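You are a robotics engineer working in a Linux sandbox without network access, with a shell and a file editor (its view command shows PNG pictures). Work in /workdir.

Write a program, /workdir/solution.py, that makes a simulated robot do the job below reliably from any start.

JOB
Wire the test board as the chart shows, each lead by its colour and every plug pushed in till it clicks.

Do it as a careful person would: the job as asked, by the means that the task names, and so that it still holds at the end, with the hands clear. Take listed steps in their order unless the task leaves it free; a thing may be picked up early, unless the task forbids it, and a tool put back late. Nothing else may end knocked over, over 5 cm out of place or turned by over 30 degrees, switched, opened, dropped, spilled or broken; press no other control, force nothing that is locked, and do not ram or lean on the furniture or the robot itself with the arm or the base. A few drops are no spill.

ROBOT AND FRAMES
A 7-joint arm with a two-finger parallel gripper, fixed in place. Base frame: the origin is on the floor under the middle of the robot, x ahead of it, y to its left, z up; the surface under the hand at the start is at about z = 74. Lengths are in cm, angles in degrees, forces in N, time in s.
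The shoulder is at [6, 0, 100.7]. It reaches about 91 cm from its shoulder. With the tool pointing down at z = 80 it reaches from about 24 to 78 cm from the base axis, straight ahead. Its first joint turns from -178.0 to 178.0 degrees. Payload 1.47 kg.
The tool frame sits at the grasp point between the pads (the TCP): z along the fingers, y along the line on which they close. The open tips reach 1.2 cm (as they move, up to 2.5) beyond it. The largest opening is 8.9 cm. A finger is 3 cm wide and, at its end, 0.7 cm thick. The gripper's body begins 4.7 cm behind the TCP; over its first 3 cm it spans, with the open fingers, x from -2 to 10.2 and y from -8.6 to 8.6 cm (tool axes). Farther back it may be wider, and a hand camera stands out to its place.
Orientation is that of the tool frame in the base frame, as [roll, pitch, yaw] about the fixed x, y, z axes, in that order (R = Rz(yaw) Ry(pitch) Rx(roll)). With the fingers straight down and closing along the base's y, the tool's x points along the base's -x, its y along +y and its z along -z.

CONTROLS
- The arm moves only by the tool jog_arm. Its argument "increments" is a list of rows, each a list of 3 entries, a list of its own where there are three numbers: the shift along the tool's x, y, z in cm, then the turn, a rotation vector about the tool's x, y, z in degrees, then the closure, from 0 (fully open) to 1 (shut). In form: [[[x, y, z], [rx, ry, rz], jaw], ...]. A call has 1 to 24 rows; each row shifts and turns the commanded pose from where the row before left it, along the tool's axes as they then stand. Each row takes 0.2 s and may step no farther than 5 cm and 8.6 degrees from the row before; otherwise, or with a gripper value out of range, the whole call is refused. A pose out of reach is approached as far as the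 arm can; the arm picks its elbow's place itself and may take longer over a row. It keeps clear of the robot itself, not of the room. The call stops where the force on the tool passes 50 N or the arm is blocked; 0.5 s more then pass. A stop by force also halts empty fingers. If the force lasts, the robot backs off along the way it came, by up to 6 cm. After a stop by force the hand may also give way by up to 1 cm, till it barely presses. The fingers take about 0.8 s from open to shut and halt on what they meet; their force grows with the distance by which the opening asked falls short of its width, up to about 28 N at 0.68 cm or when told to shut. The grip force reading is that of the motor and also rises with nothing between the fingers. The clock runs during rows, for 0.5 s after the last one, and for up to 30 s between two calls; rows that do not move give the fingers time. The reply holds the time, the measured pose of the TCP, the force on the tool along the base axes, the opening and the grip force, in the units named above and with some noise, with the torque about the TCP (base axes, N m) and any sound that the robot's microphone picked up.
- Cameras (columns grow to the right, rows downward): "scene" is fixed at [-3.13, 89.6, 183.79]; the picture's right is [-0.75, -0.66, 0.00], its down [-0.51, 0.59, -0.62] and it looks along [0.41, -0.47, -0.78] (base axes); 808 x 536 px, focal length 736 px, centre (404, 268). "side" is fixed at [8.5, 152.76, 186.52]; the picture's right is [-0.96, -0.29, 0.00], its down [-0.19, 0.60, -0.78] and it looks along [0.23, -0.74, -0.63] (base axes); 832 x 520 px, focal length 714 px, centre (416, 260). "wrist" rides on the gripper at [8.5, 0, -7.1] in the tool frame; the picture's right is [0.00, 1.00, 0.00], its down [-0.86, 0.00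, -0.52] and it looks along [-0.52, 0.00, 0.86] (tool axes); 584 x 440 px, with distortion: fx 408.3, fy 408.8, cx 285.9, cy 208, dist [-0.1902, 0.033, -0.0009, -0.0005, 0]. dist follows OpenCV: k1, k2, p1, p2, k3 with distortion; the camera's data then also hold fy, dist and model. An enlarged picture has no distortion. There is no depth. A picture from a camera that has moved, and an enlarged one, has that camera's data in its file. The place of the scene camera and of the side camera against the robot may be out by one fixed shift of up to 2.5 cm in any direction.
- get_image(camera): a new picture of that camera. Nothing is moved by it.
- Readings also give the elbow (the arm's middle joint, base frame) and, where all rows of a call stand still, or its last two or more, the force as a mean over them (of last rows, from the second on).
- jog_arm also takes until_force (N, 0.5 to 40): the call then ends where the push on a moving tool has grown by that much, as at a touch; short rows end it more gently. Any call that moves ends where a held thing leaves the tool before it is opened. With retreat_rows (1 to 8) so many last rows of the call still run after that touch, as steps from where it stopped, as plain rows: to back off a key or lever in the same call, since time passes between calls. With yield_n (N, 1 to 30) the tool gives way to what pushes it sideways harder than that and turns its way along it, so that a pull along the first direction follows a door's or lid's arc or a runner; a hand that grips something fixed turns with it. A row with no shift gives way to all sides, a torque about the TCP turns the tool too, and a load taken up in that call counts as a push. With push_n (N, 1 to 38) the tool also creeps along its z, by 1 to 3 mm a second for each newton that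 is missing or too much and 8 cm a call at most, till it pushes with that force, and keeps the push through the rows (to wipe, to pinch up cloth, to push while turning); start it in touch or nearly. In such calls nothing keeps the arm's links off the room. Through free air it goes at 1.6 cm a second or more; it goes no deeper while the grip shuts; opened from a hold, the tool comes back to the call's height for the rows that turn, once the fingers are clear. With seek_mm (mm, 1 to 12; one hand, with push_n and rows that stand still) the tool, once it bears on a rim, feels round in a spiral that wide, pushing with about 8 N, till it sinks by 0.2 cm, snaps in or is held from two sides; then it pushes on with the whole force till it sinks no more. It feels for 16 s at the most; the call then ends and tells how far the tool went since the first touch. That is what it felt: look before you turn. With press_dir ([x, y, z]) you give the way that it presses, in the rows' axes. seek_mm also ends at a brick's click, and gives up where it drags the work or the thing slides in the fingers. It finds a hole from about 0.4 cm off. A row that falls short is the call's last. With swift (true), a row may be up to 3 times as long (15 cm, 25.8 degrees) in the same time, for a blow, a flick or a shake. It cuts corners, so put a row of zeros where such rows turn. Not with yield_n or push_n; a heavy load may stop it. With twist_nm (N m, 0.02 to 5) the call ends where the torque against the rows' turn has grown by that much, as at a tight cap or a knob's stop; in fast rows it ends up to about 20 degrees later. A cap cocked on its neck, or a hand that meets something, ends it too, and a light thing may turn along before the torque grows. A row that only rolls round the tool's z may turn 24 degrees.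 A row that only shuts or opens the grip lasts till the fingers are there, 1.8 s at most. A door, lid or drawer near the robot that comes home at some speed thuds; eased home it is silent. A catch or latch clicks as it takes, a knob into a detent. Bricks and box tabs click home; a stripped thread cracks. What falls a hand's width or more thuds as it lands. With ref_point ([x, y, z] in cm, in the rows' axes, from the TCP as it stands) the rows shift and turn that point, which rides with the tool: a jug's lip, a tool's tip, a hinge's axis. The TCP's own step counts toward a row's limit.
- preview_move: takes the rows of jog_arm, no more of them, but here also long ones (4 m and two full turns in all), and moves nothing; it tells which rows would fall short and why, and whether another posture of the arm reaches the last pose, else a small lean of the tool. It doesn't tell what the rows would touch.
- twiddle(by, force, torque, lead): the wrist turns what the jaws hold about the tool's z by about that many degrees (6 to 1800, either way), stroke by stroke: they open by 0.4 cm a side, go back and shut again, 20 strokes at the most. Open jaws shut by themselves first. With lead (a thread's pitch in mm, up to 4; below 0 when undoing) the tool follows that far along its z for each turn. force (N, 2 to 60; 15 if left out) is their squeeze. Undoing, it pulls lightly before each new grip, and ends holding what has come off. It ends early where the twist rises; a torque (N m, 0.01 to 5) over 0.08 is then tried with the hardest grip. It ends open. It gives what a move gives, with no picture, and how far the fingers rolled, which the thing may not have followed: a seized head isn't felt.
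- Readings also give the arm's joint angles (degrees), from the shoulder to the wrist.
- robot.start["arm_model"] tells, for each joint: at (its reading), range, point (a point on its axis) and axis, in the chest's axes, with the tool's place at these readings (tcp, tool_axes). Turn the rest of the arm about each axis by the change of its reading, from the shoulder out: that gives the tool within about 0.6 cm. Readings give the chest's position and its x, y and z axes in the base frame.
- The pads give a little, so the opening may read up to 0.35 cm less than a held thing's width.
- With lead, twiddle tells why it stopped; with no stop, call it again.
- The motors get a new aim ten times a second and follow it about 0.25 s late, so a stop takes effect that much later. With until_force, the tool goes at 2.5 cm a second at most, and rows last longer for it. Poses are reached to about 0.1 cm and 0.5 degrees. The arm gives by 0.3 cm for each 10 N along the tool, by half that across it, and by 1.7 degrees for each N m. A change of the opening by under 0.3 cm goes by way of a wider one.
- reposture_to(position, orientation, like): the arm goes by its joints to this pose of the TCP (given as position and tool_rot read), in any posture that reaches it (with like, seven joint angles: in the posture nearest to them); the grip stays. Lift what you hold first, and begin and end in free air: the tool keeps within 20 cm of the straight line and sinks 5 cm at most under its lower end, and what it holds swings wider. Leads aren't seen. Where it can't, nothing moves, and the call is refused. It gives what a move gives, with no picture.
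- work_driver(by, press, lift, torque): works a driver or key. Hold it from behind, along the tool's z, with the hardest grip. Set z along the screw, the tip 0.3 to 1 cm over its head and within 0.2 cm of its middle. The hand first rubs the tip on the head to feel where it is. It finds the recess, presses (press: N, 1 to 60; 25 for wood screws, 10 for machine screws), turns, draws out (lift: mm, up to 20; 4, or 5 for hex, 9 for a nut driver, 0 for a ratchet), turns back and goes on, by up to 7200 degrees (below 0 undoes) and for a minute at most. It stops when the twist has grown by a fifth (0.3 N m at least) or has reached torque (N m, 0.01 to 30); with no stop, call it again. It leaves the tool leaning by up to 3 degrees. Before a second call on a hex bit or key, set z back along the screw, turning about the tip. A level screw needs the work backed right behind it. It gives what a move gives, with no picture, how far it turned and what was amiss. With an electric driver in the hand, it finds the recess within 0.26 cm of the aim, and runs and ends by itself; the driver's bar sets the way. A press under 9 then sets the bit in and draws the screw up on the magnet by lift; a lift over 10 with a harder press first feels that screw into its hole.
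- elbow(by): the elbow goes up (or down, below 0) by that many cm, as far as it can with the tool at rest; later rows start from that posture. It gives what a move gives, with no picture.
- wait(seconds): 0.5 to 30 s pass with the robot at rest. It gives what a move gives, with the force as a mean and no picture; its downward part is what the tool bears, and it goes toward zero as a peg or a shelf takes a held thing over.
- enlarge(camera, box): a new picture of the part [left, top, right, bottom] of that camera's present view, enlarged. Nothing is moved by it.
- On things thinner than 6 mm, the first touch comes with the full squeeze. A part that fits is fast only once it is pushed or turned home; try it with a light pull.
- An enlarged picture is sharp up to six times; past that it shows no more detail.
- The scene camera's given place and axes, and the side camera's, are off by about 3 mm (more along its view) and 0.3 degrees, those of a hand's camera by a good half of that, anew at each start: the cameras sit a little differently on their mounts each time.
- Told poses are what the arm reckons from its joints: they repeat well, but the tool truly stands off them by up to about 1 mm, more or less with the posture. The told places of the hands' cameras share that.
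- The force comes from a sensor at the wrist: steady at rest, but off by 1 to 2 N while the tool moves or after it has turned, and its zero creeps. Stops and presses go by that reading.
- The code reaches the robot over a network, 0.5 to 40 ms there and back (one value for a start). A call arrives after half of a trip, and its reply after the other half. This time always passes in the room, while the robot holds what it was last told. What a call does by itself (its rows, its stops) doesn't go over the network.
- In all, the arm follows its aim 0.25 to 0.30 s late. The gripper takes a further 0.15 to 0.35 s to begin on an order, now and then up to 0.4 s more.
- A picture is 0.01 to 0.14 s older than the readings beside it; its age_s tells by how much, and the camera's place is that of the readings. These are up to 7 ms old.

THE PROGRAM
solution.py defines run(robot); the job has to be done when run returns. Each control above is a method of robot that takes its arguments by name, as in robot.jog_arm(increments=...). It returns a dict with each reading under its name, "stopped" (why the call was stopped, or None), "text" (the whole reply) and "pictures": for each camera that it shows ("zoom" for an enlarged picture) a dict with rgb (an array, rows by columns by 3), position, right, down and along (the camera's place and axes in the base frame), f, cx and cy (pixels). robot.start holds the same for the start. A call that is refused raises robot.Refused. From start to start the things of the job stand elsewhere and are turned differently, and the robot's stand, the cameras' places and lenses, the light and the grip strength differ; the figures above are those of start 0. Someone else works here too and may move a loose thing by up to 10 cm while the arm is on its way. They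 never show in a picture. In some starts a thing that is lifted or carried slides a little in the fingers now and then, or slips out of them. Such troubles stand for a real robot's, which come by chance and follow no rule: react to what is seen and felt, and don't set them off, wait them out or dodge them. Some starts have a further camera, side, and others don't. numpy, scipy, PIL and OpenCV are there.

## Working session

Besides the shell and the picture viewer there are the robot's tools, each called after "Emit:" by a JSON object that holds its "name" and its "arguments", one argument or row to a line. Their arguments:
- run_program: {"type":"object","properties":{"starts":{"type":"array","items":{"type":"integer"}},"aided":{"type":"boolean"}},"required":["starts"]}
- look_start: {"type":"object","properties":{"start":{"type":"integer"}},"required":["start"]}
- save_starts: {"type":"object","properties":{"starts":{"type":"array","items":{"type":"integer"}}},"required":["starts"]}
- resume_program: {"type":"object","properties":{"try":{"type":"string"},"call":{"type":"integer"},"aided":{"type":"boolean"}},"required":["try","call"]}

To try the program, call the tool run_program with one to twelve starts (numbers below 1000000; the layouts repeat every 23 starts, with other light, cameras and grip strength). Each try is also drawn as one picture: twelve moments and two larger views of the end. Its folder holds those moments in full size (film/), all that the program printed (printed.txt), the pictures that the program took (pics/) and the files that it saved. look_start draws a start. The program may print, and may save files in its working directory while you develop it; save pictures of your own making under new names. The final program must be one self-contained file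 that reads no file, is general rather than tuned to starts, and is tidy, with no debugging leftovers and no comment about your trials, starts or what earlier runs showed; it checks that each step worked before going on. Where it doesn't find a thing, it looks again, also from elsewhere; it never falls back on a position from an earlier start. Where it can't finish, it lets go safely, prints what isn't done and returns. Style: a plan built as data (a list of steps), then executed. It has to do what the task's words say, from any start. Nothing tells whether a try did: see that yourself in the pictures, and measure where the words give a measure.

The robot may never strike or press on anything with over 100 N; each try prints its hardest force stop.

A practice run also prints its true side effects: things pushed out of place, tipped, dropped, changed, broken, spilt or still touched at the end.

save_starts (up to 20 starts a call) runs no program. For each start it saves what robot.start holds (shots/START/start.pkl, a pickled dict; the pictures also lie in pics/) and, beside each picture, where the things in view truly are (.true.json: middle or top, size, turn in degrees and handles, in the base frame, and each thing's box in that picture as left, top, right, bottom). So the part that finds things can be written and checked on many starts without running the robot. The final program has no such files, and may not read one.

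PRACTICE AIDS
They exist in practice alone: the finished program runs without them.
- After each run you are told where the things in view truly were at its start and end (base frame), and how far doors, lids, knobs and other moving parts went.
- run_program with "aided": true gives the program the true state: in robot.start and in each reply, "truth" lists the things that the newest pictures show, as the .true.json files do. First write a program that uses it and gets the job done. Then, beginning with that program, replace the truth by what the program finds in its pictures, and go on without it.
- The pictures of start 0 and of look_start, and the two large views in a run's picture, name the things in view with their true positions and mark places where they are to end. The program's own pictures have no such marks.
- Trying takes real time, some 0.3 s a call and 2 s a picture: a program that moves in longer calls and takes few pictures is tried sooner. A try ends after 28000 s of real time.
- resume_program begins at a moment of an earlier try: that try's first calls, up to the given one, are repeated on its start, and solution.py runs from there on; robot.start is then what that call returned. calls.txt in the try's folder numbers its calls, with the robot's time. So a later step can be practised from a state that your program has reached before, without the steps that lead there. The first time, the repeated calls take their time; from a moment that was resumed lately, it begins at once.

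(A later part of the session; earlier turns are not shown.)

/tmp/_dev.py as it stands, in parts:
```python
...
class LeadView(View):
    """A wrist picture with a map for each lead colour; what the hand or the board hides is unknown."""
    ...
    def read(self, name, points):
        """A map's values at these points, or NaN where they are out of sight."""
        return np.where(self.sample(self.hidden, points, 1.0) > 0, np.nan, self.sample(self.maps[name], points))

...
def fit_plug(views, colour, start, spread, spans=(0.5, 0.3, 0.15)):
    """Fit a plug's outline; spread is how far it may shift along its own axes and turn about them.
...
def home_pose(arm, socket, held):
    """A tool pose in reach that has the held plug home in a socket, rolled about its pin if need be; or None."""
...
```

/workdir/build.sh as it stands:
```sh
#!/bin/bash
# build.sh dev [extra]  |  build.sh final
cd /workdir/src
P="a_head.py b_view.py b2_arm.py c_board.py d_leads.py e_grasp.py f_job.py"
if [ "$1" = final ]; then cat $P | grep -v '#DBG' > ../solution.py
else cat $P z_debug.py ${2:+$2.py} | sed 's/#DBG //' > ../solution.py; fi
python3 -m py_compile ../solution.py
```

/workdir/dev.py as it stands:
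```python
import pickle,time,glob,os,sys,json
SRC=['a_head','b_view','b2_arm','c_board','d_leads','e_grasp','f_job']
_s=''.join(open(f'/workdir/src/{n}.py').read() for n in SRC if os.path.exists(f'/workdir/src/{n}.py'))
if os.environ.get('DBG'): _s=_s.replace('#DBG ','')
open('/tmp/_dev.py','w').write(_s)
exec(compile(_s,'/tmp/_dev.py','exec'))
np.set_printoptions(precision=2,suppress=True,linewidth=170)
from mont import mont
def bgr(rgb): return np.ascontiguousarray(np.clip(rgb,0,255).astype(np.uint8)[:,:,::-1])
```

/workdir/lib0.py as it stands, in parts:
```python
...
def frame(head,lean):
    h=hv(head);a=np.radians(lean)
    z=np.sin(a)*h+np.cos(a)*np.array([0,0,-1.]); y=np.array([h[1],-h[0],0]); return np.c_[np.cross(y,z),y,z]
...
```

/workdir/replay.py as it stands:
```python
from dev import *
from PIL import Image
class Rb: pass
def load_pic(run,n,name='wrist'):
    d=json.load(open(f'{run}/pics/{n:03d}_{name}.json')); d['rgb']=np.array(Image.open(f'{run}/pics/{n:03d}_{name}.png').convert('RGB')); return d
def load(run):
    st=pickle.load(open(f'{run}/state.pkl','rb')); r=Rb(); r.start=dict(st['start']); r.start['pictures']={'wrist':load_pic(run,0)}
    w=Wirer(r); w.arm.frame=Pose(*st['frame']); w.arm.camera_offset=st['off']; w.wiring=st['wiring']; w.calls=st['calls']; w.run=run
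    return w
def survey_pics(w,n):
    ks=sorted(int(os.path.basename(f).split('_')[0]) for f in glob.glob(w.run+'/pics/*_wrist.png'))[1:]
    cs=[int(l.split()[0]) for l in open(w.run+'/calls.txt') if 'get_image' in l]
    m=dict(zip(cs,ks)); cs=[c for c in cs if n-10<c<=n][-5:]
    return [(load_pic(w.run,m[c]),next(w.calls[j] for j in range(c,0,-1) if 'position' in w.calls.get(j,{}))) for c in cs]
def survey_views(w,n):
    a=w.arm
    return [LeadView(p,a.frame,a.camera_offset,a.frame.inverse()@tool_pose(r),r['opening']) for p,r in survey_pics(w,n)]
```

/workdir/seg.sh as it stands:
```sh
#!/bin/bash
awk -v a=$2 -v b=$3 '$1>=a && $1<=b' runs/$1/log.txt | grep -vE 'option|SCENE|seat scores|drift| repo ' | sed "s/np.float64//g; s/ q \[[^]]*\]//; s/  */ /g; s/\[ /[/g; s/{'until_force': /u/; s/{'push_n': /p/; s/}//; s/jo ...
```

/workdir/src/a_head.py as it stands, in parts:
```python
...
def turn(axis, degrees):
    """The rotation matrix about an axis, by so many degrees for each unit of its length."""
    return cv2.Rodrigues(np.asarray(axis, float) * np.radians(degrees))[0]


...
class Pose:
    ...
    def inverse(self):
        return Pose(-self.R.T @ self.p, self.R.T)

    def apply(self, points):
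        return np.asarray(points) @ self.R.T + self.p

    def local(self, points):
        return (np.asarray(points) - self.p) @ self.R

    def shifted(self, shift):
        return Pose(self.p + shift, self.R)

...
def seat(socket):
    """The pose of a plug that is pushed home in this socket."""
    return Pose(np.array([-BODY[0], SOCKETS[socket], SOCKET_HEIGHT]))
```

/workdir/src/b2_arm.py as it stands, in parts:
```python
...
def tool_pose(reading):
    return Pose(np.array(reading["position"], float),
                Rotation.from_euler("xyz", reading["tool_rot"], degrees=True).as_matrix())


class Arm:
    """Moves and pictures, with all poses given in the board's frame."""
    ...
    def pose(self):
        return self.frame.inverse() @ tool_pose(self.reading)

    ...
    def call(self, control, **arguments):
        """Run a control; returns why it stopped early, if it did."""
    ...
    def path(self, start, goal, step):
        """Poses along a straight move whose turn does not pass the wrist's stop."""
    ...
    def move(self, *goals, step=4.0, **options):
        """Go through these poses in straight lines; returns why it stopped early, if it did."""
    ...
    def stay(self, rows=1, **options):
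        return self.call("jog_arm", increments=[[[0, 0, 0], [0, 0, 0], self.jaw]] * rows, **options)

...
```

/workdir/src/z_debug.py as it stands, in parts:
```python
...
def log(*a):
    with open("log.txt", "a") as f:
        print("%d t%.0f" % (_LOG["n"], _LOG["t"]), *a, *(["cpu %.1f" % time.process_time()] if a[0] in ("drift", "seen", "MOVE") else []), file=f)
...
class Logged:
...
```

```bash
cd /workdir; ./seg.sh 017_start25 219 256 170; ./seg.sh 017_start25 498 560 170; ls runs/017_start25/fit_*hand*
```

```text
219 t464 seen 2 clicked 2 empty [] pops 0 unseen {'white': 2 cpu 103.0
219 t464 MOVE blue [-9.29 -23.14 0.7 ] READER [-12.5 -13.4 46. ] cost 1.31 o 2.8 slide 0.0 tool [-9.48 -22.23 3.22] lean 12 roll 0 held [0.38 0. 2.66] cpu 104.3
221 t480 . 4 [-9.62 -21.48 8.16] F [0.2, -0.6, 0.4] o 2.81 
222 t481 . 3 [-9.66 -21.56 6.55] F [-0.2, -0.3, 0.3] o 2.81 
223 t481 FIT near blue shift [0.11 0.07 -0.01] turn [-0.01 0.01 0.23] support 52 1.3129324281252293
224 t482 . 2 [-9.43 -21.94 5.23] F [0.0, -0.5, 0.2] o 2.81 
225 t485 . 9 u3.0 [-9.37 -22.3 3.17] F [0.2, 0.1, -0.2] o 2.81 
226 t487 . 1 [-9.43 -22.36 3.21] F [0.0, 0.5, 0.1] o 1.4 
227 t487 TRUE in hand blue [-0.09 -0.04 0.11] 84 [1.4, 1.4, 5.0] o 1.4
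228 t490 . 13 u6.0 [-9.78 -20.46 8.99] F [-0.1, -0.4, -0.2] o 1.4 
229 t495 . 22 u6.0 [-10.53 -21.34 15. ] F [0.1, 0.3, 0.0] o 1.4 
230 t500 . 24 u6.0 [-11.72 -19.62 26.72] F [-0.1, 0.1, -0.2] o 1.4 
231 t506 . 24 u6.0 [-12.71 -17.98 38.55] F [-0.1, 0.0, -0.2] o 1.4 
232 t509 . 12 u6.0 [-13.26 -17.16 44.44] F [0.3, -0.1, -0.4] o 1.4 
233 t512 . 12 u6.0 [-13.38 -13.38 48.41] F [-0.1, 0.0, -0.3] o 1.4 
234 t517 . 24 u6.0 [-13.45 -5.99 39.12] F [-0.3, 0.1, 0.0] o 1.4 
235 t522 . 24 u6.0 [-13.44 1.49 29.74] F [0.0, -0.3, -0.3] o 1.4 
236 t528 . 24 u6.0 [-13.47 8.93 20.54] F [-0.1, 0.4, 0.2] o 1.4 
237 t533 . 24 u6.0 [-13.5 16.35 11.15] F [0.1, -0.2, -0.1] o 1.4 
238 t534 . 4 u6.0 [-13.53 17.63 9.65] F [-0.2, 0.0, -0.3] o 1.4 
239 t538 . 16 u6.0 [-5.85 17.61 8.92] F [0.0, -0.1, -0.2] o 1.4 
240 t540 . 5 u6.0 [-5.36 17.62 6.79] F [0.3, 0.1, 0.2] o 1.4 
241 t540 TRUE in hand blue [-0.08 -0.01 0.13] 84 [1.4, 1.4, 5.0] o 1.4
242 t541 . 3 u6.0 [-4.1 17.5 6.42] F [-0.1, 0.2, -0.2] o 1.4 
243 t543 . 8 u4.0 [-3.19 17.61 6.58] F [-0.8, -0.9, 2.3] o 1.4 sr 6 F
243 t543 touch [-0.79 0.01 0.11]
244 t550 . 3 p17.0 [-2.23 17.63 7.04] F [-0.4, -0.4, 0.5] o 1.4 sr 3: it sank and bears again, or is held from two sides; the commanded pose is now the measured o
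244 t550 pushed [0.17 0.03 0.57] [] roll -0
245 t551 . 6 [-3.68 17.66 7.02] F [0.2, -0.2, -0.1] o 1.4 
246 t553 . 4 u6.0 [-5.44 17.56 6.78] F [-0.4, 0.2, -0.4] o 1.4 
247 t553 TRUE in hand blue [-0.1 -0.05 0.04] 84 [1.4, 1.4, 5.0] o 1.4
248 t554 . 3 u6.0 [-4.11 17.61 6.69] F [0.0, 0.2, -0.2] o 1.4 
249 t557 . 9 u4.0 [-2.94 17.6 6.65] F [0.6, 0.5, -0.8] o 1.4 sr 9 F
249 t557 touch [-0.54 0. 0.18]
250 t574 . 3 p21.0 [-2.64 17.42 6.64] F [-7.5, 11.3, 1.2] o 1.4 
250 t574 pushed [-0.24 -0.18 0.17] [] roll -0
251 t576 . 6 [-3.25 16.29 6.4 ] F [-0.5, 0.0, 0.3] o 1.44 
252 t582 . 24 u6.0 [-13.38 21.45 6.33] F [-0.2, -0.1, -0.5] o 1.44 
253 t583 . 3 u6.0 [-14.57 22.16 6.37] F [0.1, -0.2, 0.0] o 1.44 
254 t585 . 8 u3.0 [-14.58 22.07 3.36] F [0.2, 0.1, -0.3] o 1.4 
255 t586 . 1 [-14.64 22.13 3.35] F [0.0, 0.1, -0.2] o 2.52 
256 t589 . 8 u4.0 [-14.93 21.43 6.78] F [-0.1, 0.2, 0.4] o 2.52 
498 t1106 seen 8 clicked 8 empty [] pops 0 unseen { cpu 171.3
498 t1106 MOVE blue [-14.27 23.53 0.71] READER [-7.5 -13.4 46. ] cost 0.03 o 2.8 slide 0.0 tool [-15.11 22.68 2.88] lean 20 roll 0 held [0.38 0. 2.45] cpu 171.9
500 t1116 . 5 [-15.99 21.87 7.64] F [-0.5, -0.1, -0.1] o 2.81 
501 t1117 . 3 [-15.87 21.9 6.24] F [-0.1, -0.1, -0.1] o 2.81 
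502 t1117 FIT near blue shift [-0.18 0.01 -0.01] turn [-0. 0.12 0.82] support 56 1.3129324281252293
503 t1118 . 2 [-15.71 22.03 4.82] F [0.3, 0.1, 0.0] o 2.81 
504 t1120 . 9 u3.0 [-15.23 22.52 2.82] F [-0.2, -0.1, 0.0] o 2.81 
505 t1121 . 1 [-15.22 22.53 2.81] F [-0.4, -0.1, -0.1] o 1.4 
506 t1121 TRUE in hand blue [0.13 -0.04 0.1 ] 81 [1.4, 1.4, 5.0] o 1.4
507 t1125 . 13 u6.0 [-16.7 21.07 8.58] F [0.3, 0.2, 0.0] o 1.4 
508 t1128 . 14 u6.0 [-17.06 21.99 14.63] F [0.3, -0.2, 0.2] o 1.4 
509 t1134 . 24 u6.0 [-14.25 16.1 24.31] F [0.0, -0.3, -0.6] o 1.4 
510 t1140 . 24 u6.0 [-11.4 10.04 34.08] F [-0.3, 0.3, 0.0] o 1.4 
511 t1145 . 24 u6.0 [-8.63 4.03 43.77] F [0.1, -0.4, -0.3] o 1.4 
512 t1150 . 24 u6.0 [-8.6 -7.47 46.56] F [0.0, 0.0, -0.3] o 1.4 
513 t1153 . 12 u6.0 [-8.57 -13.24 48.06] F [-0.4, 0.1, -0.5] o 1.4 
514 t1158 . 24 u6.0 [-8.7 -5.71 38.71] F [0.1, 0.0, -0.2] o 1.4 
515 t1164 . 24 u6.0 [-8.63 1.64 29.55] F [0.0, 0.0, 0.0] o 1.4 
516 t1169 . 24 u6.0 [-8.55 9.12 20.35] F [-0.1, -0.1, 0.0] o 1.4 
517 t1175 . 24 u6.0 [-8.41 16.57 11.2 ] F [0.1, 0.1, -0.4] o 1.4 
518 t1176 . 4 u6.0 [-8.49 17.84 9.7 ] F [0.1, 0.3, 0.1] o 1.4 
519 t1178 . 6 u6.0 [-6.2 17.58 8.57] F [-0.3, -0.1, -0.3] o 1.4 
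520 t1179 . 5 u6.0 [-5.67 17.59 6.4 ] F [0.3, -0.1, -0.2] o 1.4 
521 t1179 TRUE in hand blue [0.15 0.02 0.12] 81 [1.4, 1.4, 5.0] o 1.4
522 t1180 . 3 u6.0 [-4.4 17.62 6.1 ] F [-0.1, 0.0, -0.1] o 1.4 
523 t1182 . 8 u4.0 [-3.57 17.64 6.11] F [-0.8, -0.2, 0.1] o 1.4 sr 7 F
523 t1182 touch [-0.87 0.04 0.05]
524 t1200 . 3 p17.0 [-3.06 17.77 6.32] F [-7.8, -0.1, -0.1] o 1.4 
524 t1200 pushed [-0.35 0.17 0.26] [] roll -0
525 t1201 . 6 [-4.03 17.59 6.51] F [0.0, -0.1, -0.1] o 1.4 
526 t1203 . 4 u6.0 [-5.77 17.55 6.36] F [0.3, -0.1, -0.3] o 1.4 
527 t1203 TRUE in hand blue [0.14 -0.02 0.15] 83 [1.4, 1.4, 5.0] o 1.4
528 t1204 . 3 u6.0 [-4.42 17.65 6.36] F [-0.1, -0.1, -0.1] o 1.4 
529 t1206 . 9 u4.0 [-3.58 17.57 6.25] F [0.4, 0.1, -0.8] o 1.4 sr 7 F
529 t1206 touch [-0.88 -0.03 0.19]
530 t1223 . 3 p21.0 [-3.18 17.4 6.16] F [-11.1, 6.2, 11.1] o 1.4 
530 t1223 pushed [-0.48 -0.2 0.1 ] [] roll -0
531 t1225 . 6 [-4.1 16.35 5.25] F [0.0, 0.1, -0.3] o 1.4 
532 t1230 . 18 u6.0 [-10.93 13.9 5.31] F [0.2, 0.3, -0.2] o 1.4 
533 t1232 . 7 u3.0 [-11.04 13.94 2.85] F [-0.3, 0.2, 0.0] o 1.4 
534 t1234 . 1 [-11.04 13.91 2.84] F [-0.2, -0.1, 0.0] o 2.52 
535 t1236 . 8 u4.0 [-11.57 12.78 6.18] F [0.1, 0.0, 0.0] o 2.48 
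536 t1241 . 24 u4.0 [-11.47 12.83 17.95] F [0.1, -0.1, -0.2] o 2.48 
537 t1242 . 2 u4.0 [-11.47 12.73 18.95] F [-0.2, 0.1, 0.4] o 2.48 
538 t1243 . 1 [-11.51 12.8 18.97] F [0.0, 0.1, 0.2] o 0.0 
548 t1255 seen 8 clicked 8 empty [] pops 0 unseen { cpu 179.7
548 t1255 MOVE blue [-16.64 -5.51 0.68] READER [-7.5 -13.4 46. ] cost 0.03 o 2.8 slide 0.0 tool [-17.81 -5.26 2.88] lean 20 roll 0 held [0.37 0. 2.47] cpu 180.4
550 t1268 . 5 [-18.93 -4.98 7.72] F [-0.1, -0.1, 0.2] o 2.81 
551 t1269 . 3 [-19.03 -5.04 6.1 ] F [0.0, -0.2, 0.3] o 2.81 
552 t1269 FIT near blue shift [0.05 -0.01 -0.02] turn [0. 0.1 0.63] support 54 1.3129324281252293
553 t1270 . 2 [-18.44 -5.14 4.8 ] F [0.0, -0.1, 0.5] o 2.81 
554 t1272 . 9 u3.0 [-17.68 -5.33 2.88] F [-0.1, 0.0, 0.2] o 2.81 
555 t1274 . 1 [-17.68 -5.32 2.89] F [0.0, -0.1, 0.2] o 1.4 
556 t1274 TRUE in hand blue [-0.07 0.01 -0.07] 90 [1.4, 1.4, 5.0] o 1.4
557 t1277 . 13 u6.0 [-19.8 -4.86 8.62] F [0.2, -0.1, -0.2] o 1.4 
558 t1281 . 16 u6.0 [-19.75 -5.04 14.63] F [-0.2, 0.3, -0.4] o 1.4 
559 t1286 . 24 u6.0 [-15.55 -6.48 25.84] F [-0.1, -0.1, 0.0] o 1.4 
560 t1291 . 24 u6.0 [-11.37 -8.12 36.98] F [0.0, 0.3, -0.3] o 1.4 
runs/017_start25/fit_071_hand.jpg
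runs/017_start25/fit_076_hand.jpg
runs/017_start25/fit_142_hand.jpg
runs/017_start25/fit_157_hand.jpg
runs/017_start25/fit_182_hand.jpg
runs/017_start25/fit_187_hand.jpg
runs/017_start25/fit_227_hand.jpg
runs/017_start25/fit_241_hand.jpg
runs/017_start25/fit_247_hand.jpg
runs/017_start25/fit_281_hand.jpg
runs/017_start25/fit_286_hand.jpg
runs/017_start25/fit_311_hand.jpg
runs/017_start25/fit_315_hand.jpg
runs/017_start25/fit_340_hand.jpg
runs/017_start25/fit_357_hand.jpg
runs/017_start25/fit_405_hand.jpg
runs/017_start25/fit_410_hand.jpg
runs/017_start25/fit_435_hand.jpg
runs/017_start25/fit_451_hand.jpg
runs/017_start25/fit_476_hand.jpg
runs/017_start25/fit_481_hand.jpg
runs/017_start25/fit_506_hand.jpg
runs/017_start25/fit_521_hand.jpg
runs/017_start25/fit_527_hand.jpg
runs/017_start25/fit_556_hand.jpg
```

```bash
cd /workdir; cat > t20.py <<'E'
from replay import *
import re
for run in sys.argv[1:]:
    w=load(run); F=w.arm.frame
    L=open(run+'/log.txt').read().split('\n')
    def truth(n,c,p):
        for j in range(n,0,-1):
            T=w.calls.get(j,{}).get('truth')
            if T:
                T=T.get('things',T) if isinstance(T,dict) else T
                T=[t for t in T if t['name'].startswith(c) and t['name'].endswith('plug')]
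                if T: return min(T,key=lambda t:np.linalg.norm(F.local(t['centre'])-p))
    out=None
    for l in L:
        if ' MOVE ' in l:
            if out: print(out)
            m=re.search(r'MOVE (\w+) \[([^\]]*)\] (\w+)',l); c=m[1]; p=np.array(m[2].split(),float); n=int(l.split()[0])
            out='%s %4d %-6s %-6s %s'%(run[-3:],n,c,m[3],p)
        elif 'FIT near' in l:
            n=int(l.split()[0])
            if n in w.calls:
                t=truth(n,c,p); out+=' near: z %.2f tilt %s'%(F.local(t['centre'])[2],t.get('tilt')); last=t
        elif 'TRUE in hand' in l: out+=' | '+re.sub(r'\s+',' ',re.search(r'\[.*?\] \w+',l)[0])
        elif ' pushed' in l: out+=' OK' if 'snap' in l else ' FAIL'
    print(out)
print(last)
E
python3 t20.py runs/017_start{25,28,10,3} 2>&1 | cut -c1-220
```

```text
t25   22 red    None   [-6.07  9.09  0.69]
t25   42 blue   None   [ -2.86 -24.24   0.7 ]
t25   62 red    SCALE  [-8.98  9.29  0.69] near: z 0.60 tilt 90 | [ 0.05 -0.12 -0.08] 90 | [ 0.04 -0.03 -0.06] 90 OK
t25   93 red    None   [ -6.07 -10.76   0.7 ]
t25  113 red    C      [ -9.27 -10.74   0.7 ] near: z 0.60 tilt 90
t25  134 red    SCALE  [-1.5  23.6   3.95] near: z 4.00 tilt 88 | [-0.02 -0.01 0.06] 88 | [0.01 0.01 0.07] 88 OK
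t25  174 red    C      [-22.53  -2.04   0.69] near: z 0.60 tilt 90 | [-0.09 -0.02 -0.08] 90 | [-0.18 0.02 -0.13] 91 OK
t25  219 blue   READER [ -9.29 -23.14   0.7 ] near: z 0.80 tilt 84 | [-0.09 -0.04 0.11] 84 | [-0.08 -0.01 0.13] 84 FAIL | [-0.1 -0.05 0.04] 84 FAIL
t25  273 yellow A      [-17.84   7.75   0.68] near: z 0.60 tilt 90 | [-0.01 0.06 -0.06] 90 | [-0.03 -0.01 -0.06] 90 OK
t25  303 yellow VALVES [-11.66 -21.24   0.69] near: z 0.60 tilt 90 | [-0.1 0.06 -0.08] 90 | [-0.05 0.03 -0.09] 90 OK
t25  332 white  D      [-9.04 28.81  0.7 ] near: z 0.60 tilt 90 | [-0.01 0.06 -0.09] 90 | [-0.09 -0.03 -0.05] 90 OK
t25  374 white  LAMP   [-18.61 -25.53   0.7 ] near: z 0.60 tilt 90
t25  397 white  LAMP   [-18.62 -25.54   0.7 ] near: z 0.60 tilt 90 | [-0.14 -0.12 -0.09] 90 | [-0.2 -0.02 -0.07] 90 OK
t25  427 green  E      [-7.34 16.87  0.7 ] near: z 0.60 tilt 90 | [ 0.02 0.06 -0.09] 90 | [-0.03 -0. -0.03] 90 OK
t25  468 green  DOOR   [-17.71 -25.22   0.69] near: z 0.60 tilt 90 | [-0.01 0.02 -0.07] 90 | [-0.08 0.01 -0.03] 90 OK
t25  498 blue   READER [-14.27  23.53   0.71] near: z 0.80 tilt 81 | [ 0.13 -0.04 0.1 ] 81 | [0.15 0.02 0.12] 81 FAIL | [ 0.14 -0.02 0.15] 83 FAIL
t25  548 blue   READER [-16.64  -5.51   0.68] | [-0.07 0.01 -0.07] 90
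t28   22 green  DOOR   [ -7.55 -22.14   0.7 ] near: z 0.42 tilt 90 | [ 0.09 0.01 -0.26] 90 | [ 0.06 -0.07 -0.21] 91 OK
t28   51 green  E      [-7.   15.87  0.7 ] near: z 0.42 tilt 90 | [-0.11 -0.07 -0.27] 90 | [-0.01 -0.04 -0.23] 90 OK
t28   81 blue   None   [-3.34 18.52  0.7 ]
t28  101 blue   READER [-5.92 18.53  0.7 ] near: z 0.42 tilt 90 | [-0.11 -0.04 -0.27] 90 | [-0.11 0.02 -0.22] 90 OK
t28  140 blue   None   [-15.5   -7.94   0.71] near: z 0.62 tilt 82 | [ 0.17 -0.04 0.02] 84
t28  166 blue   B      [-14.15 -10.41   0.7 ] near: z 0.62 tilt 83 | [ 0.06 0.07 -0.07] 83 | [ 0.08 -0.04 -0.03] 83 FAIL | [ 0.08 -0.05 -0.08] 83 FAIL
t28  207 blue   B      [-13.27 -12.05   0.71] near: z 0.62 tilt 83 | [ 0. 0.01 -0.08] 83 | [ 0.08 0.01 -0.13] 84 FAIL | [ 0.06 0.04 -0.09] 84 FAIL
t28  248 blue   B      [-12.55 -13.02   0.71] near: z 0.62 tilt 83 | [ 0.04 -0.02 0.03] 83 | [ 0. -0.06 -0. ] 83 FAIL | [ 0.1 -0.02 0.03] 84 FAIL
t28  289 blue   B      [-12.58 -13.11   0.7 ] near: z 0.62 tilt 83 | [ 0.04 0.11 -0.07] 83 | [ 0.07 -0.04 -0.05] 83 FAIL | [-0.03 0.01 -0.03] 84 FAIL
t28  330 blue   B      [-12.6  -12.99   0.71] near: z 0.62 tilt 83 | [ 0.09 -0.16 -0.07] 84 | [ 0.05 -0.04 0. ] 84 FAIL | [ 0.05 -0.01 -0.01] 83 FAIL
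t28  372 blue   B      [-12.74 -13.16   0.71] near: z 0.62 tilt 83 | [ 0.01 0.09 -0.08] 82 | [-0. 0. -0.05] 82 FAIL | [ 0.02 -0. -0.09] 81 FAIL
t28  413 blue   B      [-12.62 -13.06   0.71] near: z 0.62 tilt 83 | [ 0.08 -0.06 -0.07] 84 | [ 0.1 -0.02 -0.07] 85 FAIL | [ 0.07 -0.01 -0.01] 85 OK
t28  449 red    SCALE  [-9.2  31.95  0.7 ] near: z 0.42 tilt 90 | [-0.04 0. -0.27] 90 | [-0.07 -0.04 -0.27] 90 OK
t28  489 red    C      [-15.69  -3.41   0.69] near: z 0.42 tilt 90 | [-0.01 0.08 -0.26] 90 | [-0.05 -0.01 -0.26] 90 OK
t28  519 yellow A      [-21.03  17.35   0.69]
t10   22 green  DOOR   [ -7.22 -19.79   0.7 ] near: z 0.63 tilt 90 | [ 0.13 -0.08 -0.05] 90 | [ 0.02 -0. -0.04] 90 OK
t10   51 green  E      [-9.07 15.78  0.7 ] near: z 0.63 tilt 90 | [-0.17 -0.08 -0.05] 90 | [-0.18 0.02 -0.05] 90 OK
t10   96 blue   None   [-4.04 21.53  0.7 ]
t10  116 blue   READER [-9.55 21.71  0.7 ] near: z 0.63 tilt 90 | [-0.07 -0.01 -0.05] 90 | [-0.07 0.02 -0. ] 90 OK
t10  156 blue   B      [-19.37  -6.96   0.69] near: z 0.63 tilt 90 | [ 0.09 0.13 -0.04] 90 | [ 0.04 -0. -0.05] 90 OK
t10  186 white  D      [-5.64 34.68  0.7 ] near: z 0.63 tilt 90 | [-0.19 0.01 -0.07] 90 | [-0.14 0.02 -0.08] 90 OK
t10  228 white  LAMP   [-21.66 -28.15   0.7 ] near: z 0.63 tilt 90
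t10  246 white  LAMP   [-21.69 -28.14   0.7 ] near: z 0.63 tilt 90
t10  264 white  None   [-21.65 -28.17   0.7 ] near: z 0.63 tilt 90
t10  282 white  D      [-1.5  -1.5   3.95] near: z 4.03 tilt 87 | [-0.02 0.03 0.09] 87 | [-0.04 -0.04 0.07] 87 OK
t10  323 white  LAMP   [-19.74 -30.06   0.7 ] near: z 0.63 tilt 90 | [ 0.03 -0.08 -0.06] 90 | [-0.06 0.01 0. ] 90 OK
t10  354 red    SCALE  [-18.13 -25.61   0.7 ] near: z 0.63 tilt 90 | [ 0.13 0.02 -0.05] 90 | [ 0.03 0. -0.03] 90 OK
t10  392 red    C      [-18.91   4.36   1.24] near: z 1.23 tilt 67 | [ 0.77 -0.17 -0.08] 86 | [ 0.77 -0.07 -0.02] 95 OK
t10  422 yellow A      [-11.53 -29.25   0.7 ] near: z 0.63 tilt 90 | [ 0.16 0.06 -0.05] 89 | [ 0.13 0.01 -0.05] 90 OK
t10  461 yellow VALVES [-21.09 -13.24   0.7 ] near: z 0.63 tilt 90 | [ 0.11 -0.02 -0.05] 90 | [ 0.04 -0.02 -0.02] 90 OK
rt3   22 blue   None   [ -5.23 -21.5    0.7 ]
rt3   42 green  DOOR   [ -9.31 -13.4    0.7 ] near: z 0.66 tilt 90 | [-0.13 0.04 -0.03] 90 | [-0.1 0.01 -0.07] 90 OK
rt3   80 green  E      [-16.94   3.18   1.  ] near: z 1.06 tilt 93 | [ 0.03 -0.01 0.07] 93 | [-0. -0.04 0.03] 91 OK
rt3  111 blue   READER [-10.56 -20.82   0.7 ] near: z 0.66 tilt 90 | [-0.18 0.05 0.08] 90 | [-0.23 -0.02 0.08] 91 OK
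rt3  149 blue   B      [-17.14  -3.79   1.29] near: z 1.36 tilt 93 | [-0.13 0.01 0.09] 93 | [-0.16 0.01 0.08] 90 OK
rt3  179 white  LAMP   [-20.82 -17.08   0.71] near: z 0.76 tilt 88 | [-0.11 -0.05 -0.04] 89 | [-0.12 0.02 -0.12] 94 OK
rt3  217 white  D      [-18.74   0.04   0.7 ] near: z 0.96 tilt 83 | [1.84 0.15 0.25] 84 | [1.81 0.1 0.26] 84
rt3  252 white  D      [-4.49 -0.73  0.69] near: z 0.66 tilt 90 | [-0.07 0.03 -0.03] 90 | [-0.1 0.02 -0. ] 90 OK
rt3  281 red    SCALE  [-21.6   22.16   0.7 ] near: z 0.66 tilt 89 | [ 0. -0.02 -0.03] 90 | [-0.06 -0.01 -0.12] 95 OK
rt3  320 red    C      [-20.73   1.44   0.7 ] near: z 0.86 tilt 90 | [-0.06 0.04 0.15] 92 | [-0.05 0.05 0.14] 94 OK
rt3  350 yellow A      [-15.98 -28.36   0.7 ] near: z 0.66 tilt 90 | [-0.17 -0.07 -0.02] 90
rt3  413 yellow A      [-26.04 -29.68   0.7 ] near: z 1.56 tilt 172
rt3  435 yellow A      [-25.99 -29.69   0.7 ] near: z 1.56 tilt 172
rt3  457 yellow None   [-26.03 -29.69   0.7 ] near: z 1.56 tilt 172 | [ 0.63 -0.04 0.76] 179
{'name': 'yellow plug', 'centre': [35.8, -3.2, 75.6], 'size': [1.4, 1.4, 5.0], 'yaw': 168.0, 'tilt': 172, 'foot_top_z': [73.0, 78.1]}
```

```bash
cd /workdir; cat > t21.py <<'E'
from replay import *
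import re
from multiprocessing import Pool
def truth(w,n,c,p):
    F=w.arm.frame
    for j in range(n,0,-1):
        T=w.calls.get(j,{}).get('truth')
        if T:
            T=T.get('things',T) if isinstance(T,dict) else T
            T=[t for t in T if t['name'].startswith(c) and t['name'].endswith('plug')]
            if T: return min(T,key=lambda t:np.linalg.norm(F.local(t['centre'])-p))
def cases(run):
    w=load(run); L=open(run+'/log.txt').read().split('\n')
    zs=sorted(int(os.path.basename(f).split('_')[0]) for f in glob.glob(run+'/pics/*_zoom.png'))
    ns=sorted(int(f.split('_')[-2]) for f in glob.glob(run+'/fit_*.jpg')); zm=dict(zip(ns,zs))
    out=[]
    for l in L:
        if ' SCENE ' in l: scene=l
        if ' MOVE ' in l:
            m=re.search(r'MOVE (\w+) \[([^\]]*)\] (\w+)',l); c=m[1]; p=np.array(m[2].split(),float); n0=int(l.split()[0]); o=float(re.search(r' o ([\d.]+)',l)[1])
        elif 'FIT near' in l and p[2]<3.5:
            n=int(l.split()[0])
            if n not in w.calls: continue
            items=[s.split() for s in scene.split('SCENE ')[1].split('; ')]
            it=min((s for s in items if s[0]==c[0]),key=lambda s:np.linalg.norm(np.array(s[1:4],float)-p))
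            t=truth(w,n,c,p); a=w.arm
            r=next(w.calls[j] for j in range(n,0,-1) if 'position' in w.calls.get(j,{}))
            out.append(dict(run=run,n0=n0,n=n,c=c,p=p,h=float(it[4]),t=t,tz=a.frame.local(t['centre']),zoom=zm[n],r=r))
    return w,out
def job(run):
    w,C=cases(run); a=w.arm; res=[]
    for k in C:
        V=survey_views(w,k['n0']); start=Pose(k['p'],turn(Z,k['h'])); c=k['c']
        N=LeadView(load_pic(run,k['zoom'],'zoom'),a.frame,a.camera_offset,a.frame.inverse()@tool_pose(k['r']),k['r']['opening'])
        P,s=fit_plug(V,c,start,(1,1,0.5,8,6,15))
        f,fs=fit_plug(V,c,Pose(np.r_[P.p[:2],.7],turn(Z,P.heading)),(1,1,.02,.5,.5,15),(.3,.15))
        Q,qs=fit_plug(V+[N],c,P,(1,1,0.5,8,10,15))
        res.append('%s %3d %-6s true z %.2f pitch %3d | survey z %.2f pitch %4.1f roll %4.1f s %d/%d | joint z %.2f pitch %4.1f roll %4.1f s %d'%(run[-2:],k['n'],c,k['tz'][2],90-k['t']['tilt'],P.p[2],P.pitch,np.degrees(np.arcsin(P.R[2,1])),s,fs,Q.p[2],Q.pitch,np.degrees(np.arcsin(Q.R[2,1])),qs))
    return res
if __name__=='__main__':
    for r in Pool(4).map(job,sys.argv[1:]): print('\n'.join(r))
E
nproc; OMP_NUM_THREADS=1 python3 t21.py runs/017_start{25,28,10,3} 2>&1 | cut -c1-220
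```

```text
2
25  66 red    true z 0.60 pitch   0 | survey z 0.63 pitch  1.0 roll -2.1 s 191/184 | joint z 0.68 pitch  0.4 roll -4.1 s 208
25 117 red    true z 0.60 pitch   0 | survey z 0.74 pitch -3.3 roll  0.5 s 133/135 | joint z 0.61 pitch  0.7 roll -0.5 s 177
25 178 red    true z 0.60 pitch   0 | survey z 0.43 pitch -0.7 roll -5.9 s 110/63 | joint z 0.49 pitch  1.4 roll -9.7 s 143
25 223 blue   true z 0.80 pitch   6 | survey z 0.91 pitch -4.1 roll -1.8 s 92/92 | joint z 0.74 pitch -11.9 roll -1.3 s 151
25 277 yellow true z 0.60 pitch   0 | survey z 0.51 pitch  2.6 roll  0.7 s 147/129 | joint z 0.50 pitch  2.5 roll  0.6 s 191
25 307 yellow true z 0.60 pitch   0 | survey z 0.53 pitch  2.3 roll -2.8 s 117/115 | joint z 0.43 pitch  7.5 roll -1.8 s 185
25 336 white  true z 0.60 pitch   0 | survey z 0.64 pitch -1.7 roll -1.0 s 96/93 | joint z 0.70 pitch -3.0 roll -3.6 s 134
25 378 white  true z 0.60 pitch   0 | survey z 0.35 pitch  0.7 roll -2.1 s 101/74 | joint z 0.46 pitch  0.8 roll -4.3 s 138
25 401 white  true z 0.60 pitch   0 | survey z 0.54 pitch  2.4 roll -2.4 s 81/78 | joint z 0.47 pitch  1.6 roll -4.8 s 138
25 431 green  true z 0.60 pitch   0 | survey z 0.71 pitch -3.6 roll  0.2 s 134/130 | joint z 0.74 pitch -5.3 roll -0.7 s 177
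25 472 green  true z 0.60 pitch   0 | survey z 0.45 pitch  1.5 roll  0.2 s 123/109 | joint z 0.47 pitch  0.4 roll -2.5 s 179
25 502 blue   true z 0.80 pitch   9 | survey z 0.92 pitch -2.7 roll -2.7 s 111/98 | joint z 0.98 pitch -5.7 roll -5.0 s 158
28  26 green  true z 0.42 pitch   0 | survey z 0.61 pitch -2.1 roll  6.2 s 137/126 | joint z 0.69 pitch -6.1 roll  8.4 s 163
28  55 green  true z 0.42 pitch   0 | survey z 0.46 pitch  1.9 roll -3.1 s 138/122 | joint z 0.38 pitch -0.8 roll -2.1 s 189
28 105 blue   true z 0.42 pitch   0 | survey z 0.58 pitch -2.6 roll -6.5 s 126/126 | joint z 0.51 pitch -9.3 roll -5.8 s 183
28 144 blue   true z 0.62 pitch   8 | survey z 0.80 pitch -7.5 roll -1.6 s 184/164 | joint z 0.76 pitch -12.1 roll -3.8 s 190
28 170 blue   true z 0.62 pitch   7 | survey z 0.71 pitch -4.5 roll -4.6 s 157/164 | joint z 0.71 pitch -8.3 roll -5.8 s 183
28 211 blue   true z 0.62 pitch   7 | survey z 0.80 pitch -4.1 roll -5.4 s 133/139 | joint z 0.76 pitch -8.8 roll -3.1 s 162
28 252 blue   true z 0.62 pitch   7 | survey z 0.74 pitch -5.8 roll -5.6 s 130/128 | joint z 0.77 pitch -10.5 roll -5.6 s 154
28 293 blue   true z 0.62 pitch   7 | survey z 0.75 pitch -5.7 roll -5.0 s 142/132 | joint z 0.75 pitch -5.9 roll -6.1 s 148
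28 334 blue   true z 0.62 pitch   7 | survey z 0.79 pitch -7.3 roll  1.3 s 151/129 | joint z 0.79 pitch -8.9 roll -3.7 s 145
28 376 blue   true z 0.62 pitch   7 | survey z 0.78 pitch -8.5 roll  0.5 s 150/130 | joint z 0.80 pitch -6.6 roll -3.7 s 145
28 417 blue   true z 0.62 pitch   7 | survey z 0.77 pitch -5.2 roll -5.1 s 133/132 | joint z 0.82 pitch -12.8 roll -4.3 s 150
28 453 red    true z 0.42 pitch   0 | survey z 0.47 pitch -2.4 roll -0.4 s 87/83 | joint z 0.38 pitch -6.4 roll  3.2 s 149
28 493 red    true z 0.42 pitch   0 | survey z 0.39 pitch  2.2 roll -1.7 s 150/119 | joint z 0.37 pitch  2.0 roll -0.4 s 175
10  26 green  true z 0.63 pitch   0 | survey z 0.67 pitch -2.9 roll  7.2 s 125/133 | joint z 0.71 pitch -9.8 roll  6.2 s 172
10  55 green  true z 0.63 pitch   0 | survey z 0.58 pitch -0.1 roll -5.1 s 126/138 | joint z 0.54 pitch  1.3 roll -4.0 s 181
10 120 blue   true z 0.63 pitch   0 | survey z 0.63 pitch -5.3 roll -3.5 s 145/128 | joint z 0.58 pitch -5.4 roll -2.4 s 200
10 160 blue   true z 0.63 pitch   0 | survey z 0.53 pitch  1.0 roll -4.6 s 160/140 | joint z 0.48 pitch -0.4 roll -6.8 s 194
10 190 white  true z 0.63 pitch   0 | survey z 0.83 pitch -1.8 roll -0.3 s 68/71 | joint z 0.88 pitch -10.5 roll -0.0 s 77
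10 232 white  true z 0.63 pitch   0 | survey z 0.57 pitch -0.6 roll -0.2 s 27/27 | joint z 0.40 pitch  1.2 roll  0.5 s 45
10 250 white  true z 0.63 pitch   0 | survey z 0.57 pitch -0.8 roll -0.2 s 27/27 | joint z 0.45 pitch  1.0 roll  0.5 s 46
10 268 white  true z 0.63 pitch   0 | survey z 0.53 pitch -1.9 roll  0.3 s 26/24 | joint z 0.37 pitch  0.6 roll  1.5 s 39
10 327 white  true z 0.63 pitch   0 | survey z 0.61 pitch -1.7 roll  0.3 s 41/42 | joint z 0.50 pitch -1.8 roll  5.2 s 69
10 358 red    true z 0.63 pitch   0 | survey z 0.69 pitch -3.0 roll -6.8 s 52/53 | joint z 0.61 pitch -8.3 roll -5.3 s 96
10 396 red    true z 1.23 pitch  23 | survey z 1.20 pitch -9.3 roll  2.4 s 131/77 | joint z 1.10 pitch -18.0 roll -4.8 s 190
10 426 yellow true z 0.63 pitch   0 | survey z 0.57 pitch  1.3 roll -1.2 s 80/72 | joint z 0.62 pitch -4.3 roll  2.5 s 137
10 465 yellow true z 0.63 pitch   0 | survey z 0.69 pitch -0.6 roll -2.0 s 97/99 | joint z 0.65 pitch -4.5 roll  2.0 s 140
t3  46 green  true z 0.66 pitch   0 | survey z 0.71 pitch -2.3 roll -0.3 s 138/138 | joint z 0.68 pitch -2.1 roll  1.4 s 178
t3  84 green  true z 1.06 pitch  -3 | survey z 0.98 pitch  1.9 roll  0.6 s 167/123 | joint z 0.96 pitch  2.9 roll -1.1 s 203
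t3 115 blue   true z 0.66 pitch   0 | survey z 0.66 pitch -0.7 roll  2.8 s 132/130 | joint z 0.63 pitch  1.2 roll  0.8 s 169
t3 153 blue   true z 1.36 pitch  -3 | survey z 1.29 pitch  4.0 roll  6.4 s 138/85 | joint z 1.23 pitch  5.7 roll  9.1 s 183
t3 183 white  true z 0.76 pitch   2 | survey z 0.84 pitch -5.2 roll  0.3 s 106/109 | joint z 0.89 pitch -10.4 roll -0.2 s 142
t3 221 white  true z 0.96 pitch   7 | survey z 0.89 pitch -2.3 roll  3.4 s 78/69 | joint z 0.79 pitch -6.1 roll  4.1 s 123
t3 256 white  true z 0.66 pitch   0 | survey z 0.58 pitch  1.0 roll -4.7 s 144/140 | joint z 0.58 pitch  1.4 roll -6.2 s 172
t3 285 red    true z 0.66 pitch   1 | survey z 0.77 pitch -3.6 roll  0.4 s 106/106 | joint z 0.66 pitch -8.8 roll -0.2 s 107
t3 324 red    true z 0.86 pitch   0 | survey z 0.75 pitch  1.7 roll -0.7 s 101/101 | joint z 0.69 pitch  2.6 roll -1.4 s 146
t3 354 yellow true z 0.66 pitch   0 | survey z 0.53 pitch  3.1 roll -3.0 s 73/67 | joint z 0.38 pitch  4.6 roll -3.7 s 123
t3 417 yellow true z 1.56 pitch -82 | survey z 0.80 pitch  0.6 roll -2.0 s 33/30 | joint z 0.91 pitch  0.8 roll -2.2 s 45
t3 439 yellow true z 1.56 pitch -82 | survey z 0.67 pitch  2.4 roll -4.1 s 31/28 | joint z 0.56 pitch  9.4 roll -7.5 s 46
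t3 461 yellow true z 1.56 pitch -82 | survey z 0.65 pitch  2.6 roll -4.6 s 33/30 | joint z 0.59 pitch  8.9 roll -6.5 s 45
```

```bash
cd /workdir; cat src/x_gather.py | head -30; sed -n 236,246p runs/017_start25/calls.txt | cut -c1-200; sed -n 174,182p runs/017_start28/calls.txt | cut -c1-160; ./seg.sh 017_start28 166 192 170
```

```text
def run(robot):
    import pickle
    arm = Arm(robot)
    views = [View(p) for n, p in robot.start["pictures"].items() if n != "wrist"]
    score, arm.frame = match_block_tops(views[:1], Pose(np.array([6, 0, 74.0])), 90, 1.0, np.arange(-180, 180, 4))
    print(score, arm.frame.p, arm.frame.heading, arm.pose.p)
    log = {"frame": (arm.frame.p, arm.frame.R), "pics": []}
    def shot(name, box=None):
        log["pics"].append((name, arm.picture(box), {k: v for k, v in arm.reading.items() if k != "pictures"}))
        print(name, arm.reading["time"], arm.pose.p.round(2), arm.reading["joint angles"])
    here = arm.pose
    if here.p[0] > -8:
        arm.move(Pose(np.array([-8, here.p[1], max(here.p[2], 30)]), here.R))
    def go(p, h, lean):
        P = Pose(np.array(p, float), hand_axes(h, lean))
        if not arm.reaches(P):
            print("unreachable", p, h, lean); return False
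        arm.travel(P); return True
    if go([-12, 0, 30], 0, 31): shot("top_open")
    if go([-18, 0, 32], 0, 80): shot("chart")
    if go([-20, 12, 18], 0, 62): shot("face")
    if go([-20, -12, 18], 0, 62): shot("face")
    arm.set_opening(0)
    for y, x in [(-26, -17), (-13, -7), (0, -17), (13, -7), (26, -17)]:
        if go([x, y, 22], 0, 31): shot("survey")
    pickle.dump(log, open("log.pkl", "wb"))
236 527.7 s jog_arm
237 533.1 s jog_arm
238 534.4 s jog_arm
239 538.3 s jog_arm
240 539.9 s jog_arm
241 539.9 s enlarge
242 541.1 s jog_arm
243 542.9 s jog_arm
244 549.7 s jog_arm
245 551.4 s jog_arm
246 552.9 s jog_arm
174 367.1 s enlarge
175 370.4 s jog_arm
176 375.8 s jog_arm
177 379.6 s jog_arm
178 381.1 s jog_arm
179 381.2 s enlarge
180 382.4 s jog_arm
181 384.1 s jog_arm
182 401.3 s jog_arm
166 t350 seen 3 clicked 3 empty [] pops 0 unseen { cpu 63.6
166 t350 MOVE blue [-14.15 -10.41 0.7 ] B None cost 0.39 o 2.1 slide 0.0 tool [-14.48 -9.27 2.88] lean 20 roll 0 held [0.38 -0. 2.45] cpu 63.7
168 t361 . 5 [-14.88 -8.02 7.73] F [-0.8, -1.2, -0.7] o 2.09 
169 t362 . 3 [-14.75 -8.2 6.23] F [-0.6, -1.1, -0.9] o 2.09 
170 t362 FIT near blue shift [-0.08 -0.13 -0.01] turn [-0.01 0.12 1.25] support 56 1.310426162461069
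171 t364 . 2 [-14.95 -8.55 4.72] F [-0.6, -1.1, -0.7] o 2.09 
172 t366 . 8 u3.0 [-14.53 -9.2 2.87] F [0.0, -0.1, 0.0] o 2.09 
173 t367 . 1 [-14.54 -9.2 2.88] F [-0.2, 0.0, 0.3] o 1.4 
174 t367 TRUE in hand blue [0.06 0.07 -0.07] 83 [1.4, 1.4, 5.0] o 1.4
175 t370 . 13 u6.0 [-15.16 -7.28 8.69] F [0.0, -0.1, -0.1] o 1.4 
176 t376 . 24 u6.0 [-9.85 1.58 8.68] F [-0.1, 0.3, 0.0] o 1.4 
177 t380 . 16 u6.0 [-6.21 7.53 8.73] F [0.0, 0.5, 0.1] o 1.4 
178 t381 . 5 u6.0 [-5.7 7.43 6.44] F [0.0, -0.3, 0.0] o 1.4 
179 t381 TRUE in hand blue [0.08 -0.04 -0.03] 83 [1.4, 1.4, 5.0] o 1.4
180 t382 . 3 u6.0 [-4.47 7.43 6.06] F [-0.2, 0.1, -0.3] o 1.4 
181 t384 . 9 u4.0 [-3.67 7.45 6.22] F [0.1, -1.3, 1.4] o 1.4 sr 6 F
181 t384 touch [-0.96 -0.05 0.08]
182 t401 . 3 p17.0 [-2.97 7.14 6.39] F [-9.0, 0.2, -1.3] o 1.4 
182 t401 pushed [-0.26 -0.36 0.25] [] roll -0
183 t403 . 6 [-3.87 7.06 6.89] F [0.3, 0.0, -0.1] o 1.4 
184 t405 . 4 u6.0 [-5.69 7.53 6.39] F [0.0, -0.2, -0.5] o 1.4 
185 t405 TRUE in hand blue [0.08 -0.05 -0.08] 83 [1.4, 1.4, 5.0] o 1.4
186 t406 . 3 u6.0 [-4.43 7.52 6.41] F [-0.2, -0.1, 0.0] o 1.4 
187 t408 . 9 u4.0 [-3.51 7.45 6.32] F [0.6, -1.0, -2.4] o 1.4 sr 8 F
187 t408 touch [-0.8 -0.05 0.18]
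188 t425 . 3 p21.0 [-3.1 7.25 6.28] F [-10.4, -2.9, 7.6] o 1.4 
188 t425 pushed [-0.39 -0.25 0.14] [] roll -0
189 t427 . 6 [-4.29 7.21 5.74] F [-0.1, 0.0, 0.0] o 1.4 
190 t433 . 24 u6.0 [-9.53 -2.69 5.78] F [0.0, -0.5, -0.4] o 1.4 
191 t438 . 20 u6.0 [-13.86 -10.87 5.9 ] F [0.2, -0.2, -0.5] o 1.4 
192 t440 . 8 u3.0 [-13.89 -10.9 2.9 ] F [0.1, 0.1, 0.2] o 1.4 
```

```bash
cd /workdir; cat > src/x_push.py <<'E'


def restore(robot, run, n):
    st = pickle.load(open(f"/workdir/runs/{run}/state.pkl", "rb"))
    now = robot.start
    class R: pass
    first = R(); first.start = st["start"]
    arm = Arm(first); arm.robot = Logged(robot); arm.reading = now
    arm.frame = Pose(*st["frame"]); arm.camera_offset = st["off"]; arm.jaw = 1.0
    d = pickle.load(open(f"/workdir/runs/{run}/hand_{n:03d}.pkl", "rb"))
    return arm, Pose(*d["held"])

def state(arm, name, home, held, colour=None):
    out = ""
    if colour:
        T = arm.robot.get_image(camera="wrist")["truth"]
        T = T.get("things", T) if isinstance(T, dict) else T
        E = arm.pose @ held
        t = min((t for t in T if t["name"].endswith("plug")), key=lambda t: np.linalg.norm(arm.frame.local(t["centre"]) - E.p))
        out = "true %s tilt %s inhand %s" % (arm.frame.local(t["centre"]), t["tilt"], E.local(arm.frame.local(t["centre"])))
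    E = arm.pose @ held
    log("STATE", name, "d", E.p - (home @ held).p, "pitch %.1f" % E.pitch, "F", arm.force, "T", np.array(arm.reading["ft_torque"]) @ arm.frame.R, arm.sounds, out)

def wiggle(arm, held, angles, force, **more):
    R = arm.pose.R
    rows = [[[0, 0, 0], [0, float(a), 0], 1.0] for a in angles]
    return arm.call("jog_arm", increments=rows, push_n=force, press_dir=(R.T @ X).tolist(), ref_point=held.apply([1.9, 0, 0]).tolist(), **more)

def run(robot):
    arm, held = restore(robot, "017_start28", 179)
    socket = "B"; c = "blue"
    home = home_pose(arm, socket, held)
    def approach(pitch=0, up=0, side=0):
        arm.sounds.clear()
        tip = Pose(np.array([2.4, 0, 0]))
        H = seat(socket) @ tip @ Pose(np.array([0, side, up]), turn(Y, -pitch)) @ tip.inverse() @ held.inverse()
        arm.move(H.shifted(-2.0 * X), step=0.5); arm.move(H.shifted(-1.7 * X), step=0.5)
        arm.move(H.shifted(-0.1 * X), step=0.2, until_force=4.0)
    def out():
        arm.move(arm.pose.shifted(-2.5 * X), step=0.3)
    px = lambda: (arm.pose.R.T @ X).tolist()
    approach(); state(arm, "touch", home, held, c)
    arm.stay(3, push_n=8, press_dir=px()); state(arm, "push8", home, held, c)
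    arm.stay(3, push_n=17, press_dir=px()); state(arm, "push17", home, held, c)
    if not arm.sounds:
        for angles in ([2] * 4, [-2] * 8):
            wiggle(arm, held, angles, 17); state(arm, "wiggle %s" % angles[0], home, held, c)
            if arm.sounds: break
    out(); state(arm, "out", home, held, c)
    approach(up=0.15); state(arm, "touch", home, held, c)
    try:
        arm.stay(10, push_n=17, yield_n=2, press_dir=px()); state(arm, "yield17", home, held, c)
    except Trouble as t: log("TROUBLE", t)
    out(); state(arm, "out", home, held, c)
    approach(pitch=7); state(arm, "touch corrected", home, held, c)
    arm.stay(3, push_n=17, seek_mm=5, press_dir=px()); state(arm, "seek17", home, held, c)
    log(arm.reading["text"])
E
./build.sh dev x_push
```

```text
(no output)
```

Emit:
{"name": "resume_program", "arguments": {
  "try": "017_start28",
  "call": 178,
  "aided": true
}}

```text
start 28: the program ran to its end; ended at 409 s after 26 calls; force stops 0; side effects: tb blue lead b is still touched; picture: runs/018_start28/film.png
truly, at the start (base frame, cm): yellow lead middle [40.2, 13.4, 74.3]; yellow plug middle [39.1, 33.9, 74.7], turned -93.0 degrees; yellow plug middle [41.2, -7.0, 74.7], turned -76.0 degrees; white lead middle [43.8, 21.5, 74.3]; white plug middle [44.9, 41.9, 74.7], turned -91.0 degrees; white plug middle [42.8, 1.1, 74.7], turned -99.0 degrees; red lead middle [50.3, 27.9, 74.3]; red plug middle [50.9, 48.4, 74.7], turned -92.0 degrees; red plug middle [49.6, 7.5, 74.7], turned -97.0 degrees; green lead middle [53.1, 14.7, 74.3]; green plug middle [53.7, 35.1, 74.7], turned -90.0 degrees; green plug middle [52.5, -5.8, 74.7], turned -98.0 degrees; blue lead middle [56.8, 14.5, 74.3]; blue plug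 middle [56.8, 35.0, 74.7], turned -105.0 degrees; blue plug middle [56.8, -6.0, 74.7], turned -82.0 degrees
truly, at the end (base frame, cm): yellow lead middle [40.2, 13.4, 74.3]; yellow plug middle [39.1, 33.9, 74.7], turned -109.0 degrees; yellow plug middle [41.2, -7.0, 74.7], turned -49.0 degrees; white lead middle [43.8, 21.5, 74.3]; white plug middle [44.9, 41.9, 74.7], turned 69.0 degrees; white plug middle [42.7, 1.0, 74.7], turned 153.0 degrees; red lead middle [50.2, 27.9, 74.3]; red plug middle [50.9, 48.4, 74.7], turned 78.0 degrees; red plug middle [49.6, 7.5, 74.7], turned 105.0 degrees; green lead middle [48.1, 4.9, 76.6]; green plug middle [58.7, 10.4, 78.0], turned -120.0 degrees; green plug middle [58.7, -1.3, 78.0], turned 79.0 degrees; blue lead middle [48.1, 28.9, 76.1]; blue plug middle [58.7, 33.9, 78.0], turned 100.0 degrees; blue plug middle [58.7, 23.8, 78.1], turned 21.0 degrees; test board middle [64.2, 16.3, 81.5], turned -90.0 degrees
```

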